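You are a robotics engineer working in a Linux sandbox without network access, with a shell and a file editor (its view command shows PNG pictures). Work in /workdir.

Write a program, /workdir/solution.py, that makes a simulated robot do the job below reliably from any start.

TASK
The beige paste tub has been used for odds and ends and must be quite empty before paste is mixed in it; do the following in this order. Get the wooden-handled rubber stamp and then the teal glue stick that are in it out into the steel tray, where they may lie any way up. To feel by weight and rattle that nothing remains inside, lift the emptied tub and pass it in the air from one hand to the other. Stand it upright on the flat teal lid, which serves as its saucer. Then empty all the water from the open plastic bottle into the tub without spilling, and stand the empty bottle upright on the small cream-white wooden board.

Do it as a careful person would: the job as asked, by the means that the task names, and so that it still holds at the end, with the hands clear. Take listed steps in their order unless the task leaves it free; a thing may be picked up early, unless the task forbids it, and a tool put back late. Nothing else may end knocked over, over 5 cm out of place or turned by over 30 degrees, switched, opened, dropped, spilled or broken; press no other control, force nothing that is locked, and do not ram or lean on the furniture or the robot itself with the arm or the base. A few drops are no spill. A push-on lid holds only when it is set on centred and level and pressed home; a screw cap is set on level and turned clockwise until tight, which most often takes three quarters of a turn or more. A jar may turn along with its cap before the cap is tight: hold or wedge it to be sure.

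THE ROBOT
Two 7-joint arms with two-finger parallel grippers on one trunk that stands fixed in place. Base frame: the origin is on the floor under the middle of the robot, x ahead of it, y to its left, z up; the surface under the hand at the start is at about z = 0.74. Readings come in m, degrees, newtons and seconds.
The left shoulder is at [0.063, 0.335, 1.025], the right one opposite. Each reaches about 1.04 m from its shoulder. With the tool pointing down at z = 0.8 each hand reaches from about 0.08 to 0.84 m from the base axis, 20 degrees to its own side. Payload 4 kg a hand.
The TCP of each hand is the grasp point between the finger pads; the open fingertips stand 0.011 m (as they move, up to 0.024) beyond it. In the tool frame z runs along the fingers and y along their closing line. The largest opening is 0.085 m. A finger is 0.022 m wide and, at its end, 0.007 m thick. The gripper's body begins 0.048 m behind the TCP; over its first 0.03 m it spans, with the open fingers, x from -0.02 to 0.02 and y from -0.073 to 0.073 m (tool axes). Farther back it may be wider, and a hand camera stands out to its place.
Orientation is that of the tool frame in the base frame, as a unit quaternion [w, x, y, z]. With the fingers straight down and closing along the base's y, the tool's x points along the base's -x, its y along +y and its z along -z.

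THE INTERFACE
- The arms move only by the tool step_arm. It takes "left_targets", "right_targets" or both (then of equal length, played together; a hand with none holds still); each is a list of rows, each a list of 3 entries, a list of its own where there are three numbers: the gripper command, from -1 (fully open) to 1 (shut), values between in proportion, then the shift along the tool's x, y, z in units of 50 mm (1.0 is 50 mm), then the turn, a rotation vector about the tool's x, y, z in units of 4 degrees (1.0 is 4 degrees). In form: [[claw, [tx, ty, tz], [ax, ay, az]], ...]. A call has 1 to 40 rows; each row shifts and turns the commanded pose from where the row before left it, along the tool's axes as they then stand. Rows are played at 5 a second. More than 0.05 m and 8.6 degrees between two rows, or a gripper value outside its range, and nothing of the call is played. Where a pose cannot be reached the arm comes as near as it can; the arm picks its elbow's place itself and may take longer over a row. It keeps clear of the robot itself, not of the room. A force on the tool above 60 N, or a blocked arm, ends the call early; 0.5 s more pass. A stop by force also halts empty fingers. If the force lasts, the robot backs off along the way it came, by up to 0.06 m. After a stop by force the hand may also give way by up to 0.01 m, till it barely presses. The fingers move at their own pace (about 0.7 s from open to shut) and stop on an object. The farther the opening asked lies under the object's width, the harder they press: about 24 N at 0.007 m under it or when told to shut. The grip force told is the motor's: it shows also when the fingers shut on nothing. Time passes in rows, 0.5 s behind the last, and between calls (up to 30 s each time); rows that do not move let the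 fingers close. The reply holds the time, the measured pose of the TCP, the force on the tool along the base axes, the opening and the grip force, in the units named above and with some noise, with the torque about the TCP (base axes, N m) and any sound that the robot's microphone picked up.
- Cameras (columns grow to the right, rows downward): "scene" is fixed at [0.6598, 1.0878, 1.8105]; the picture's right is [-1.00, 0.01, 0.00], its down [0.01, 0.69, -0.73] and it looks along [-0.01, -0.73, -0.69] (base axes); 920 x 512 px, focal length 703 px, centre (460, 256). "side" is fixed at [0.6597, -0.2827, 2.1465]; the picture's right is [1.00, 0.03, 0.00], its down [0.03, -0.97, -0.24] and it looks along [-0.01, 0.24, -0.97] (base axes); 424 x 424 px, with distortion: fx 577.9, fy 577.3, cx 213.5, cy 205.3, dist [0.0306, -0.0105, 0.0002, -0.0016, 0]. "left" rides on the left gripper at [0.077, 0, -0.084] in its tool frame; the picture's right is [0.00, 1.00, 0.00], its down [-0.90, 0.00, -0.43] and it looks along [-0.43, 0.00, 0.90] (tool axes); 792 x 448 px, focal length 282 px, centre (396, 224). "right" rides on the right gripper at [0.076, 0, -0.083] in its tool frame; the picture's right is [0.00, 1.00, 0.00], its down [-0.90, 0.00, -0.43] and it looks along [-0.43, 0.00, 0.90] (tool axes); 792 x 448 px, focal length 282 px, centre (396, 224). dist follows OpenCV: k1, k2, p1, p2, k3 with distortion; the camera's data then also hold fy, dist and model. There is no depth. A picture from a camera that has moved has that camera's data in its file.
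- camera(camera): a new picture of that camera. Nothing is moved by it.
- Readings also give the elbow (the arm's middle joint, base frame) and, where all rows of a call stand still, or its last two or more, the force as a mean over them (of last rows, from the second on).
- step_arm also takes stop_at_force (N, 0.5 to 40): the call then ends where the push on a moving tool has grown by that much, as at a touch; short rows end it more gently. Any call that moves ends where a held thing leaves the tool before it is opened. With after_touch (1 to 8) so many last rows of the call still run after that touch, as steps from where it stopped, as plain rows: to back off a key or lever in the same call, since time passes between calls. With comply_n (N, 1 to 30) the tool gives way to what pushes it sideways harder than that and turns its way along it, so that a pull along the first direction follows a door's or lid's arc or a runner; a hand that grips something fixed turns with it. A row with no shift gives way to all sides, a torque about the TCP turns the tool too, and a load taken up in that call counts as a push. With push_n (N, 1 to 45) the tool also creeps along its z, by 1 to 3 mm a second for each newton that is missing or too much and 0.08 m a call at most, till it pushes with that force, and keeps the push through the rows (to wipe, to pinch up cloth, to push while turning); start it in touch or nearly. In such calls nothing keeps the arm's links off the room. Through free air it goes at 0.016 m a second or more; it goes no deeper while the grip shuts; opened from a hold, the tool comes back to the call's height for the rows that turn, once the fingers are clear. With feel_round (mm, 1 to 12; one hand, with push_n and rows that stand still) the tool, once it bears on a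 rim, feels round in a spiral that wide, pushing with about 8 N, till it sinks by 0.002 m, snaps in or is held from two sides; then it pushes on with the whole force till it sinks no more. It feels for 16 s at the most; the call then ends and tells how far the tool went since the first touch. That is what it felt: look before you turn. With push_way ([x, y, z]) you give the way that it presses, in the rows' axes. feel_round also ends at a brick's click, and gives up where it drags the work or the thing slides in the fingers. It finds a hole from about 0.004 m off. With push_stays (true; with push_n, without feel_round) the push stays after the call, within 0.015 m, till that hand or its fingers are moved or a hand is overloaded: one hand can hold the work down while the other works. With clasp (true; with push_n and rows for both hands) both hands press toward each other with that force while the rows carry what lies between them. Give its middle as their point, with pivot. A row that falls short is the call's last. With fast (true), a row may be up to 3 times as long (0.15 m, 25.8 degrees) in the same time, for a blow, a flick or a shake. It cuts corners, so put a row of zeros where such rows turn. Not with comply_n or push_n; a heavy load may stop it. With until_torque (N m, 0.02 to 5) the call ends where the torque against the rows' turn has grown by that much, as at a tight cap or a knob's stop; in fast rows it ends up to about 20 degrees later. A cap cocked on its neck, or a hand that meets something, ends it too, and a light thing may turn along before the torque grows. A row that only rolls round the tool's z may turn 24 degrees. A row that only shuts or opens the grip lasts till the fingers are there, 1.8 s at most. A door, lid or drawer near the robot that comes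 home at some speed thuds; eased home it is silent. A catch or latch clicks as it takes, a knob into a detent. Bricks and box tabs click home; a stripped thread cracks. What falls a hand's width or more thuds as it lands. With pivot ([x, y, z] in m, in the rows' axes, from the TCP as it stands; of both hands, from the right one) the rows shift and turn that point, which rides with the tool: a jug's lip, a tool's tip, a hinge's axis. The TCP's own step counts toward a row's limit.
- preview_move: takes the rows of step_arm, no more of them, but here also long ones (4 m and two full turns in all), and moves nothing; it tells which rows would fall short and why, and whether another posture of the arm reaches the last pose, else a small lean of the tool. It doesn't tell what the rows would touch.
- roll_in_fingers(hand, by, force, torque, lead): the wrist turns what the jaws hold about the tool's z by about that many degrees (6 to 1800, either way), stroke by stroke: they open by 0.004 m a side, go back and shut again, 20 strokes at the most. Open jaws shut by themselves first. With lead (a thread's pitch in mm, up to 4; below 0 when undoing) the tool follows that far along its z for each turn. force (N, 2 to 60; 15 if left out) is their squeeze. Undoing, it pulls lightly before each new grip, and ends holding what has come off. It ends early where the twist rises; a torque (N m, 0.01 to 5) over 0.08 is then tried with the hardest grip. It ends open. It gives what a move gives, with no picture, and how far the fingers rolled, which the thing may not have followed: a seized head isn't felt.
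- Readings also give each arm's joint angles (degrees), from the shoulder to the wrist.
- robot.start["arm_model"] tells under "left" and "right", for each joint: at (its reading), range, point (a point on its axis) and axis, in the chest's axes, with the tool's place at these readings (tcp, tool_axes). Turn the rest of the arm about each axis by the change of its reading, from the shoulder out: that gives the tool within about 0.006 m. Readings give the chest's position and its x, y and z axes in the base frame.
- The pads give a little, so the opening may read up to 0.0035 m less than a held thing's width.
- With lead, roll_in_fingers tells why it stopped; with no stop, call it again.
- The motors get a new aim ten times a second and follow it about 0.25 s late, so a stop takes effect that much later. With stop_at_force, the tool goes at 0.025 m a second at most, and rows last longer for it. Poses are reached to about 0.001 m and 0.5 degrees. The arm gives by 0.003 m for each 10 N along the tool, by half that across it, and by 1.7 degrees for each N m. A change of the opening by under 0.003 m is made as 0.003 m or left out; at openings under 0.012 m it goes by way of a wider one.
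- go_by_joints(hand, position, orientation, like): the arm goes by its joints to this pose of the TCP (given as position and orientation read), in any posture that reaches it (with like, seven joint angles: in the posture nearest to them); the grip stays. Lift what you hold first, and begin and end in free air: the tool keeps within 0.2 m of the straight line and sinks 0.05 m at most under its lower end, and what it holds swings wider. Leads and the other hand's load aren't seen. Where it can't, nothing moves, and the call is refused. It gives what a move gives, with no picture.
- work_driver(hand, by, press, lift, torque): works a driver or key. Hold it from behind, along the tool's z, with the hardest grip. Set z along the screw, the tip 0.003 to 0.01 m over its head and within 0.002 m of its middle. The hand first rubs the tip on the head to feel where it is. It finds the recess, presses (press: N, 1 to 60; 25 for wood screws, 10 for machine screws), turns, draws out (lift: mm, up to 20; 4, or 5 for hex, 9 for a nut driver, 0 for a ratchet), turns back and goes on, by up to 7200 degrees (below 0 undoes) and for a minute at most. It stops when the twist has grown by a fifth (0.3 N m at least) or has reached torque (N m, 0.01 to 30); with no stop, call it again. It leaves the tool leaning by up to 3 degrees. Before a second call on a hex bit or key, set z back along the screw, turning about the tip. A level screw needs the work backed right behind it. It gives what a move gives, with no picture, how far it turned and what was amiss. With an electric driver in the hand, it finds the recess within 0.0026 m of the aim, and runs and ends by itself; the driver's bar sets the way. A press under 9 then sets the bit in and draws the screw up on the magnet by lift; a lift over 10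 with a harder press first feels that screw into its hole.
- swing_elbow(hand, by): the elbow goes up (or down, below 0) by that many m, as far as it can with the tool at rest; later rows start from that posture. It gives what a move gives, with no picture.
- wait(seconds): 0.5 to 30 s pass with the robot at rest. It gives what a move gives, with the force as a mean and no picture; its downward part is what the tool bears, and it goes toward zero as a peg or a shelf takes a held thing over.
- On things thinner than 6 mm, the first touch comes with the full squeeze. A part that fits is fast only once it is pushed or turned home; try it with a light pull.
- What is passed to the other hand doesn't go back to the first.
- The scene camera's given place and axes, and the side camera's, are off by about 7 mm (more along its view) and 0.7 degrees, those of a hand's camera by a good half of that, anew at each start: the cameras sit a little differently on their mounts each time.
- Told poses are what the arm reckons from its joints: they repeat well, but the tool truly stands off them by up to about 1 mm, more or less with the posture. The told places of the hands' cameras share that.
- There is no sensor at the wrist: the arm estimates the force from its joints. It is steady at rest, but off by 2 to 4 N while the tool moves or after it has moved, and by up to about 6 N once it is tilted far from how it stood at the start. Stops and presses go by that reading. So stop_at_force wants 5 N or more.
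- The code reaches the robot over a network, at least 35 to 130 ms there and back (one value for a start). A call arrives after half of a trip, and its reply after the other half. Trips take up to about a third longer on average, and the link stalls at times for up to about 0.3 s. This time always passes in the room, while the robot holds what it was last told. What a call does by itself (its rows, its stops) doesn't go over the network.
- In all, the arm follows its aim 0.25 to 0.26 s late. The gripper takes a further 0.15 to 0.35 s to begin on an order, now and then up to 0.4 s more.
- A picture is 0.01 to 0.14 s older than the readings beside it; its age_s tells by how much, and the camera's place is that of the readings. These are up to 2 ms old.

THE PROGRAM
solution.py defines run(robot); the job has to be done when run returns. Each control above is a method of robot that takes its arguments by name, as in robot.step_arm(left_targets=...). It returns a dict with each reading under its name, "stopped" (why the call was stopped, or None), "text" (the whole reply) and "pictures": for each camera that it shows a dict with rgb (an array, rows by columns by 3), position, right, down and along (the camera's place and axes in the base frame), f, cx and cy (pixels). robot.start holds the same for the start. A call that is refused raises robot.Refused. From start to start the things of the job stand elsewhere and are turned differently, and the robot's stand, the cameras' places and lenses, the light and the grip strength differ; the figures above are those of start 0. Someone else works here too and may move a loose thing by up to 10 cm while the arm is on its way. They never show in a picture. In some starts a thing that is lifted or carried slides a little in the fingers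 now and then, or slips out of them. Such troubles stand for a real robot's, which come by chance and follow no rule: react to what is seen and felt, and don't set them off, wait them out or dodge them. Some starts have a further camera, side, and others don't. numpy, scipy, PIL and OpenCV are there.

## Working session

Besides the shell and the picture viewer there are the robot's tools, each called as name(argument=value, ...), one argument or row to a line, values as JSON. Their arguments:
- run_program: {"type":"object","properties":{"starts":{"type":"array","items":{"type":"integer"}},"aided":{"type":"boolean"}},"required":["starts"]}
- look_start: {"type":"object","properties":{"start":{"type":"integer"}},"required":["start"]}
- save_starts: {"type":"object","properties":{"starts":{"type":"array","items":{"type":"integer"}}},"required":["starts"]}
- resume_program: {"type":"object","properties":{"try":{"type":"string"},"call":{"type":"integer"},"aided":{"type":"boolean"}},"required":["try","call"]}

Start 0 reads:
t: 0.0
left_position: [0.3486, 0.1419, 1.1701]
left_orientation: [0.0, -0.001, 1.0, 0.0]
left_wrist_force: [0.0, 0.0, 0.0]
left_ft_torque: [0.0, 0.0, 0.0]
left_gripper_width: 0.0853
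left_grasp_force: 0.0
left_joint angles: [32.4, 4.4, -0.6, 79.2, 0.1, 96.4, 147.0]
left_elbow: [0.0899, 0.317, 1.4442]
right_position: [0.3433, -0.1516, 1.1643]
right_orientation: [0.0, -0.002, 1.0, -0.001]
right_wrist_force: [0.0, 0.0, 0.0]
right_ft_torque: [0.0, 0.0, 0.0]
right_gripper_width: 0.0853
right_grasp_force: 0.0
right_joint angles: [10.9, 3.9, -23.0, 81.1, 1.6, 95.4, 146.4]
right_elbow: [0.087, -0.3309, 1.445]
chest position: [0.0001, 0.0, 1.0247]
chest axes: [[1.0, 0.0, 0.0], [0.0, 1.0, 0.0], [0.0, 0.0, 1.0]]
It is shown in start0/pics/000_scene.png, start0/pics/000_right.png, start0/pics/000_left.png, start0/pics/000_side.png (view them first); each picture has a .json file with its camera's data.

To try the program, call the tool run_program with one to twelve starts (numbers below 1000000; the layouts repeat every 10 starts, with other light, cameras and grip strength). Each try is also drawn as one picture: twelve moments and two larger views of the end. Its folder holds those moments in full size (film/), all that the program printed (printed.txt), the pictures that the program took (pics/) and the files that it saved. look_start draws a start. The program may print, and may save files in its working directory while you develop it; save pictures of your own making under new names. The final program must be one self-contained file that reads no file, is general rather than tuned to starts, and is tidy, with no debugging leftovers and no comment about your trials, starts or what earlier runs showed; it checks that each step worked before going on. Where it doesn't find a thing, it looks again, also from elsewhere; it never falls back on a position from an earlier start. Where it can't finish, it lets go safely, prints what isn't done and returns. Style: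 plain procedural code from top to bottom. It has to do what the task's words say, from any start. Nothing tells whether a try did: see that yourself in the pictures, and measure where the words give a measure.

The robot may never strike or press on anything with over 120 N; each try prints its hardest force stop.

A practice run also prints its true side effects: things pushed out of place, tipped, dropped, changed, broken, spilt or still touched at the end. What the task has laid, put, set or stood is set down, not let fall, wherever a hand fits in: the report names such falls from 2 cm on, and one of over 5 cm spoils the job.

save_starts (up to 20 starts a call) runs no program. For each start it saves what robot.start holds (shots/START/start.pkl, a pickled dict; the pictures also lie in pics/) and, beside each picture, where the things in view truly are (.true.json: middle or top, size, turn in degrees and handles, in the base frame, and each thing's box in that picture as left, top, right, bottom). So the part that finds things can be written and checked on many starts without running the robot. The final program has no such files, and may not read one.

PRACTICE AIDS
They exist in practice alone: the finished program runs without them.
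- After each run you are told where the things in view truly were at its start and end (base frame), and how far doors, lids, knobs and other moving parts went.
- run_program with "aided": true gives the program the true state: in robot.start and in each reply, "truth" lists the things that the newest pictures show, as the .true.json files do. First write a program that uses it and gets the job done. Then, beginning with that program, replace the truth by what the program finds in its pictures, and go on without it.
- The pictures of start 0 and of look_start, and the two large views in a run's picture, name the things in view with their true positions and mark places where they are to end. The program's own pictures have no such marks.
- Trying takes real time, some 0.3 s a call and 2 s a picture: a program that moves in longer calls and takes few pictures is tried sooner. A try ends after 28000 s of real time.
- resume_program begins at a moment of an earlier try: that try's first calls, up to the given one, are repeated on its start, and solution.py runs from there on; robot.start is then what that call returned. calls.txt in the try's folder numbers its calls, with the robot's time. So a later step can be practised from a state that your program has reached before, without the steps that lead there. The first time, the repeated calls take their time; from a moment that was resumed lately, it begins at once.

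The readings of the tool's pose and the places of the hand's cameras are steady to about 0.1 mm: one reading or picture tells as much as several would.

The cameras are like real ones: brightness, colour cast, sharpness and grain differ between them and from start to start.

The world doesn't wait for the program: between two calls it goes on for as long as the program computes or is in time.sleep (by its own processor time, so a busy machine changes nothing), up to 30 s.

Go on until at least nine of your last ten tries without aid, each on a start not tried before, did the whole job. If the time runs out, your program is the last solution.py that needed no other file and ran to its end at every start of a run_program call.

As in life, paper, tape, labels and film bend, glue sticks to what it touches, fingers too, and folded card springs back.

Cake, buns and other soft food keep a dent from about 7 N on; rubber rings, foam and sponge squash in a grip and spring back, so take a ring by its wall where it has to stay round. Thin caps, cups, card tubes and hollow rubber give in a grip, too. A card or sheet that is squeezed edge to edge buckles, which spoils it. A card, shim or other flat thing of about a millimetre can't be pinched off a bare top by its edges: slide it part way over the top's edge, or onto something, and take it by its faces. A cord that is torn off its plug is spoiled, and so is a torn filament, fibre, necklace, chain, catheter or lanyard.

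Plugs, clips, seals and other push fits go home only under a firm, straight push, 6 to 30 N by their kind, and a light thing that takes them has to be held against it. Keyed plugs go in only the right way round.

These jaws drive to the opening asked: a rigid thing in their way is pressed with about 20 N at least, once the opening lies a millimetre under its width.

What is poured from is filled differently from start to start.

```bash
cd /workdir; ls -laR . | head -50; cat start0/pics/*.json; nproc; free -g; python3 -c "import cv2, scipy, numpy, sys; print(cv2.__version__, scipy.__version__, numpy.__version__, sys.version)"
```

```text
.:
total 16
drwxr-xr-x  4 agent agent 4096 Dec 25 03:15 .
drwxr-xr-x 22 root  root  4096 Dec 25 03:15 ..
drwxr-xr-x  2 agent agent 4096 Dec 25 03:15 pics
drwxr-xr-x  3 agent agent 4096 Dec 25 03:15 start0

./pics:
total 8
drwxr-xr-x 2 agent agent 4096 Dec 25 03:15 .
drwxr-xr-x 4 agent agent 4096 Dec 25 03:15 ..

./start0:
total 12
drwxr-xr-x 3 agent agent 4096 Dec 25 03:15 .
drwxr-xr-x 4 agent agent 4096 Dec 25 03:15 ..
drwxr-xr-x 2 agent agent 4096 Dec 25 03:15 pics

./start0/pics:
total 1860
drwxr-xr-x 2 agent agent   4096 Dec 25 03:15 .
drwxr-xr-x 3 agent agent   4096 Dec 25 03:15 ..
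-rw-r--r-- 1 agent agent    189 Jan  1  1970 000_left.json
-rw-r--r-- 1 agent agent 517980 Jan  1  1970 000_left.png
-rw-r--r-- 1 agent agent    195 Jan  1  1970 000_right.json
-rw-r--r-- 1 agent agent 447852 Jan  1  1970 000_right.png
-rw-r--r-- 1 agent agent    198 Jan  1  1970 000_scene.json
-rw-r--r-- 1 agent agent 677533 Jan  1  1970 000_scene.png
-rw-r--r-- 1 agent agent    277 Jan  1  1970 000_side.json
-rw-r--r-- 1 agent agent 226984 Jan  1  1970 000_side.png
{"position": [0.2718, 0.1397, 1.2542], "right": [-0.0021, 1.0, 0.0], "down": [0.903, 0.0018, 0.4297], "along": [0.4297, 0.001, -0.903], "f": 282.0, "cx": 396.0, "cy": 224.0, "age_s": 0.043}{"position": [0.2678, -0.1516, 1.2469], "right": [-0.0036, 1.0, -0.0011], "down": [0.9033, 0.0038, 0.429], "along": [0.429, 0.0006, -0.9033], "f": 282.0, "cx": 396.0, "cy": 224.0, "age_s": 0.036}{"position": [0.6598, 1.0878, 1.8105], "right": [-0.9999, 0.0105, 0.0], "down": [0.0072, 0.6858, -0.7278], "along": [-0.0077, -0.7278, -0.6858], "f": 703.4, "cx": 460.0, "cy": 256.0, "age_s": 0.042}{"position": [0.6597, -0.2827, 2.1465], "right": [0.9995, 0.0324, 0.0], "down": [0.0315, -0.9714, -0.2352], "along": [-0.0076, 0.2351, -0.9719], "f": 577.9, "cx": 213.5, "cy": 205.3, "fy": 577.3, "dist": [0.0306, -0.0105, 0.0002, -0.0016, 0], "model": "radial", "age_s": 0.021}2
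               total        used        free      shared  buff/cache   available
Mem:               3           0           3           0           0           3
Swap:              0           0           0
4.12.0 1.16.1 2.3.5 3.13.15 (main, Aug  5 2026, 12:25:43) [GCC 15.3.0]
```

View /workdir/start0/pics/000_scene.png

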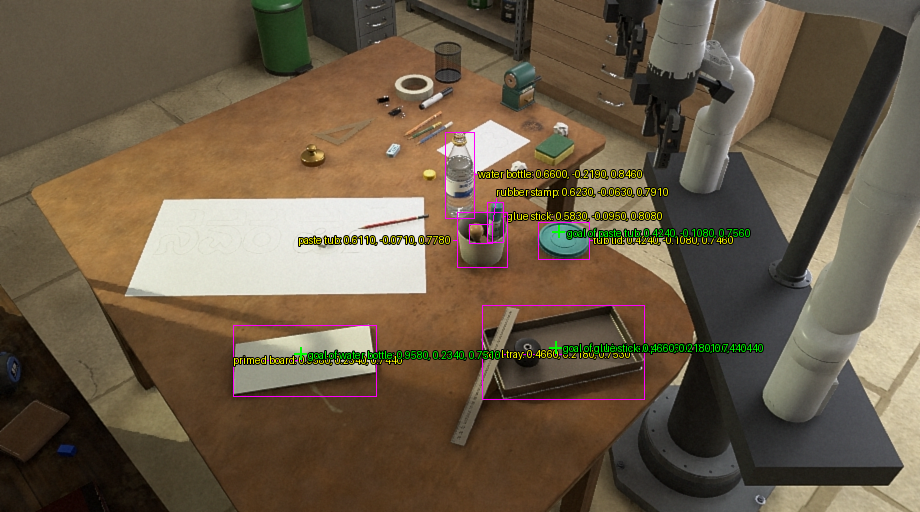

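View /workdir/start0/pics/000_right.png

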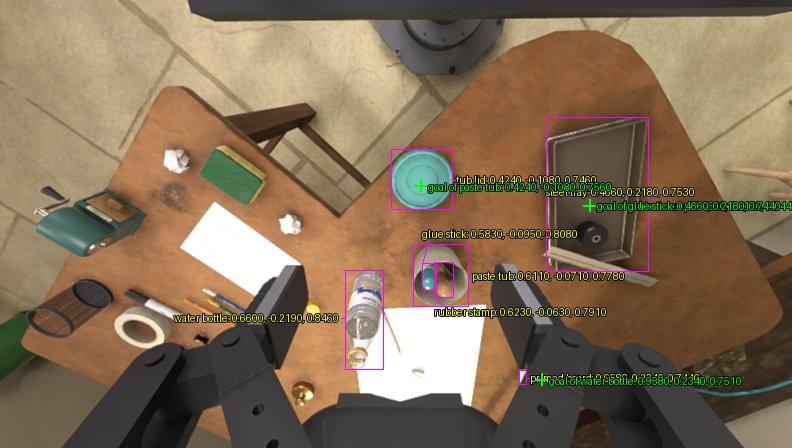

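View /workdir/start0/pics/000_left.png

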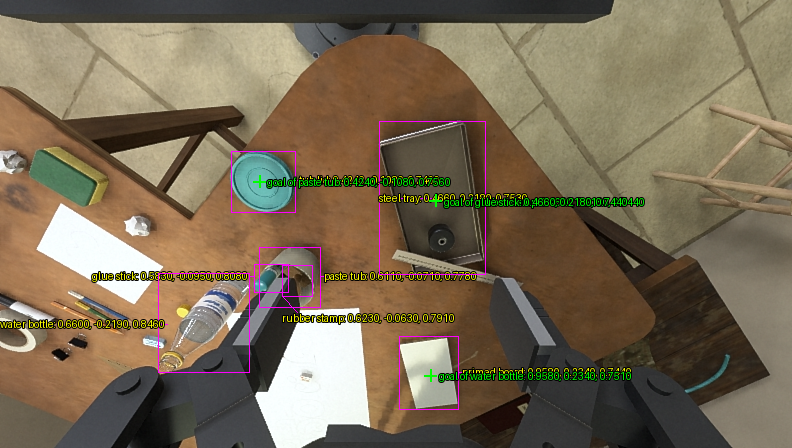

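View /workdir/start0/pics/000_side.png

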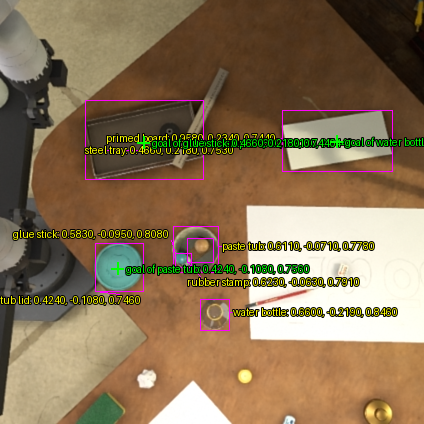

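save_starts(
  starts=[0,1,2,3,4,5,6,7,8,9,10,11,12,13,14,15,16,17,18,19],
)

```text
shots/0: start.pkl, pics/000_scene.true.json, pics/000_right.true.json, pics/000_left.true.json, pics/000_side.true.json
shots/1: start.pkl, pics/000_scene.true.json, pics/000_right.true.json, pics/000_left.true.json, pics/000_side.true.json
shots/2: start.pkl, pics/000_scene.true.json, pics/000_right.true.json, pics/000_left.true.json, pics/000_side.true.json
shots/3: start.pkl, pics/000_scene.true.json, pics/000_right.true.json, pics/000_left.true.json, pics/000_side.true.json
shots/4: start.pkl, pics/000_scene.true.json, pics/000_right.true.json, pics/000_left.true.json, pics/000_side.true.json
shots/5: start.pkl, pics/000_scene.true.json, pics/000_right.true.json, pics/000_left.true.json, pics/000_side.true.json
shots/6: start.pkl, pics/000_scene.true.json, pics/000_right.true.json, pics/000_left.true.json, pics/000_side.true.json
shots/7: start.pkl, pics/000_scene.true.json, pics/000_right.true.json, pics/000_left.true.json, pics/000_side.true.json
shots/8: start.pkl, pics/000_scene.true.json, pics/000_right.true.json, pics/000_left.true.json, pics/000_side.true.json
shots/9: start.pkl, pics/000_scene.true.json, pics/000_right.true.json, pics/000_left.true.json, pics/000_side.true.json
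shots/10: start.pkl, pics/000_scene.true.json, pics/000_right.true.json, pics/000_left.true.json, pics/000_side.true.json
shots/11: start.pkl, pics/000_scene.true.json, pics/000_right.true.json, pics/000_left.true.json, pics/000_side.true.json
shots/12: start.pkl, pics/000_scene.true.json, pics/000_right.true.json, pics/000_left.true.json, pics/000_side.true.json
shots/13: start.pkl, pics/000_scene.true.json, pics/000_right.true.json, pics/000_left.true.json, pics/000_side.true.json
shots/14: start.pkl, pics/000_scene.true.json, pics/000_right.true.json, pics/000_left.true.json, pics/000_side.true.json
shots/15: start.pkl, pics/000_scene.true.json, pics/000_right.true.json, pics/000_left.true.json, pics/000_side.true.json
shots/16: start.pkl, pics/000_scene.true.json, pics/000_right.true.json, pics/000_left.true.json, pics/000_side.true.json
shots/17: start.pkl, pics/000_scene.true.json, pics/000_right.true.json, pics/000_left.true.json, pics/000_side.true.json
shots/18: start.pkl, pics/000_scene.true.json, pics/000_right.true.json, pics/000_left.true.json, pics/000_side.true.json
shots/19: start.pkl, pics/000_scene.true.json, pics/000_right.true.json, pics/000_left.true.json, pics/000_side.true.json
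```

```bash
cd /workdir; ls -R shots/0; cat shots/0/pics/000_scene.true.json; echo; python3 -c "
import pickle,pprint
d=pickle.load(open('shots/0/start.pkl','rb'))
for k,v in d.items():
    if k=='pictures':
        for c,p in v.items():
            print(c,{a:(b if a!='rgb' else b.shape) for a,b in p.items()})
    else: print(k,':',v)
"
```

```text
shots/0:
pics
start.pkl

shots/0/pics:
000_left.json
000_left.png
000_left.true.json
000_right.json
000_right.png
000_right.true.json
000_scene.json
000_scene.png
000_scene.true.json
000_side.json
000_side.png
000_side.true.json
{"time_s": 0.0, "things": [{"name": "rubber stamp", "centre": [0.623, -0.063, 0.791], "size": [0.062, 0.032, 0.078], "yaw": -142.0, "tilt": 6, "foot_top_z": [0.749, 0.833], "handles": [[0.625, -0.061, 0.813]], "box": [469, 224, 492, 243]}, {"name": "steel tray", "top": [0.466, 0.218, 0.744], "size": [0.259, 0.134], "yaw": -166.0}, {"name": "glue stick", "centre": [0.583, -0.095, 0.808], "size": [0.025, 0.024, 0.097], "yaw": -139.0, "tilt": 5, "foot_top_z": [0.758, 0.857], "box": [487, 202, 503, 242]}, {"name": "paste tub", "centre": [0.611, -0.071, 0.778], "size": [0.108, 0.105, 0.075], "yaw": -140.0, "tilt": 0, "foot_top_z": [0.74, 0.815], "box": [457, 212, 507, 267]}, {"name": "tub lid", "centre": [0.424, -0.108, 0.746], "size": [0.116, 0.116, 0.013], "yaw": -142.0, "tilt": 0, "foot_top_z": [0.74, 0.753], "box": [538, 222, 589, 259]}, {"name": "water bottle", "centre": [0.66, -0.219, 0.846], "size": [0.064, 0.064, 0.213], "yaw": -131.0, "tilt": 0, "foot_top_z": [0.74, 0.953], "box": [445, 132, 474, 218]}, {"name": "primed board", "centre": [0.958, 0.234, 0.744], "size": [0.26, 0.12, 0.008], "yaw": -169.0, "tilt": 0, "foot_top_z": [0.74, 0.748], "box": [233, 325, 376, 396]}, {"name": "steel tray",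 "centre": [0.466, 0.218, 0.753], "size": [0.275, 0.15, 0.027], "yaw": -166.0, "tilt": 0, "foot_top_z": [0.74, 0.767], "box": [482, 305, 644, 399]}]}
stopped : None
text : t: 0.0
left_position: [0.3486, 0.1419, 1.1701]
left_orientation: [0.0, -0.001, 1.0, 0.0]
left_wrist_force: [0.0, 0.0, 0.0]
left_ft_torque: [0.0, 0.0, 0.0]
left_gripper_width: 0.0853
left_grasp_force: 0.0
left_joint angles: [32.4, 4.4, -0.6, 79.2, 0.1, 96.4, 147.0]
left_elbow: [0.0899, 0.317, 1.4442]
right_position: [0.3433, -0.1516, 1.1643]
right_orientation: [0.0, -0.002, 1.0, -0.001]
right_wrist_force: [0.0, 0.0, 0.0]
right_ft_torque: [0.0, 0.0, 0.0]
right_gripper_width: 0.0853
right_grasp_force: 0.0
right_joint angles: [10.9, 3.9, -23.0, 81.1, 1.6, 95.4, 146.4]
right_elbow: [0.087, -0.3309, 1.445]
chest position: [0.0001, 0.0, 1.0247]
chest axes: [[1.0, 0.0, 0.0], [0.0, 1.0, 0.0], [0.0, 0.0, 1.0]]
t : 0.0
left_position : [0.3486, 0.1419, 1.1701]
left_orientation : [0.0, -0.001, 1.0, 0.0]
left_wrist_force : [0.0, 0.0, 0.0]
left_ft_torque : [0.0, 0.0, 0.0]
left_gripper_width : 0.0853
left_grasp_force : 0.0
left_joint angles : [32.4, 4.4, -0.6, 79.2, 0.1, 96.4, 147.0]
left_elbow : [0.0899, 0.317, 1.4442]
right_position : [0.3433, -0.1516, 1.1643]
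right_orientation : [0.0, -0.002, 1.0, -0.001]
right_wrist_force : [0.0, 0.0, 0.0]
right_ft_torque : [0.0, 0.0, 0.0]
right_gripper_width : 0.0853
right_grasp_force : 0.0
right_joint angles : [10.9, 3.9, -23.0, 81.1, 1.6, 95.4, 146.4]
right_elbow : [0.087, -0.3309, 1.445]
chest position : [0.0001, 0.0, 1.0247]
chest axes : [[1.0, 0.0, 0.0], [0.0, 1.0, 0.0], [0.0, 0.0, 1.0]]
scene {'position': array([0.6598, 1.0878, 1.8105]), 'right': array([-0.9999,  0.0105,  0.    ]), 'down': array([ 0.0072,  0.6858, -0.7278]), 'along': array([-0.0077, -0.7278, -0.6858]), 'f': 703.4, 'cx': 460.0, 'cy': 256.0, 'age_s': 0.042, 'rgb': (512, 920, 3)}
right {'position': array([ 0.2678, -0.1516,  1.2469]), 'right': array([-0.0036,  1.    , -0.0011]), 'down': array([0.9033, 0.0038, 0.429 ]), 'along': array([ 4.290e-01,  6.000e-04, -9.033e-01]), 'f': 282.0, 'cx': 396.0, 'cy': 224.0, 'age_s': 0.036, 'rgb': (448, 792, 3)}
left {'position': array([0.2718, 0.1397, 1.2542]), 'right': array([-0.0021,  1.    ,  0.    ]), 'down': array([0.903 , 0.0018, 0.4297]), 'along': array([ 0.4297,  0.001 , -0.903 ]), 'f': 282.0, 'cx': 396.0, 'cy': 224.0, 'age_s': 0.043, 'rgb': (448, 792, 3)}
side {'position': array([ 0.6597, -0.2827,  2.1465]), 'right': array([0.9995, 0.0324, 0.    ]), 'down': array([ 0.0315, -0.9714, -0.2352]), 'along': array([-0.0076,  0.2351, -0.9719]), 'f': 577.9, 'cx': 213.5, 'cy': 205.3, 'fy': 577.3, 'dist': array([ 0.0306, -0.0105,  0.0002, -0.0016,  0.    ]), 'model': 'radial', 'age_s': 0.021, 'rgb': (424, 424, 3)}
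arm_model : {'left': {'at': [32.39, 4.4, -0.58, 79.19, 0.06, 96.38, 146.98], 'range': [[-175.0, 175.0], [-126.0, 126.0], [-175.0, 175.0], [2.0, 145.0], [-175.0, 175.0], [-117.0, 117.0], [-175.0, 175.0]], 'point': [[0.06, 0.33, -0.1284], [0.0629, 0.3345, 0.0], [0.0799, 0.3313, 0.2098], [0.0901, 0.3173, 0.4195], [0.2604, 0.1992, 0.4428], [0.3486, 0.1418, 0.4546], [0.3486, 0.1416, 0.2872]], 'axis': [[0.0, 0.0, -1.0], [0.5356, 0.8445, 0.0], [0.0648, -0.0411, 0.9971], [0.5442, 0.839, -0.0008], [0.8338, -0.5407, 0.1117], [0.5441, 0.839, 0.0002], [0.0007, -0.0001, -1.0]], 'slides': [False, False, False, False, False, False, False], 'tcp': [0.3487, 0.1416, 0.1451], 'tool_axes': [[-1.0, -0.001, -0.0007], [-0.001, 1.0, -0.0001], [0.0007, -0.0001, -1.0]]}, 'right': {'at': [10.94, 3.93, -22.99, 81.09, 1.57, 95.36, 146.43], 'range': [[-175.0, 175.0], [-126.0, 126.0], [-175.0, 175.0], [2.0, 145.0], [-175.0, 175.0], [-117.0, 117.0], [-175.0, 175.0]], 'point': [[0.06, -0.33, -0.1284], [0.061, -0.3353, 0.0], [0.0764, -0.3388, 0.2099], [0.087, -0.3308, 0.4199], [0.256, -0.2102, 0.4393], [0.3436, -0.1515, 0.4491], [0.3434, -0.1515, 0.2817]], 'axis': [[0.0, 0.0, 1.0], [-0.1897, 0.9818, 0.0], [-0.0673, -0.013, -0.9977], [-0.5573, 0.8299, 0.0268], [-0.828, -0.553, -0.0923], [-0.5554, 0.8316, -0.0005], [0.0007, 0.0011, 1.0]], 'slides': [False, False, False, False, False, False, False], 'tcp': [0.3433, -0.1517, 0.1396], 'tool_axes': [[-1.0, -0.0029, 0.0007], [-0.0029, 1.0, -0.0011], [-0.0007, -0.0011, -1.0]]}}
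```

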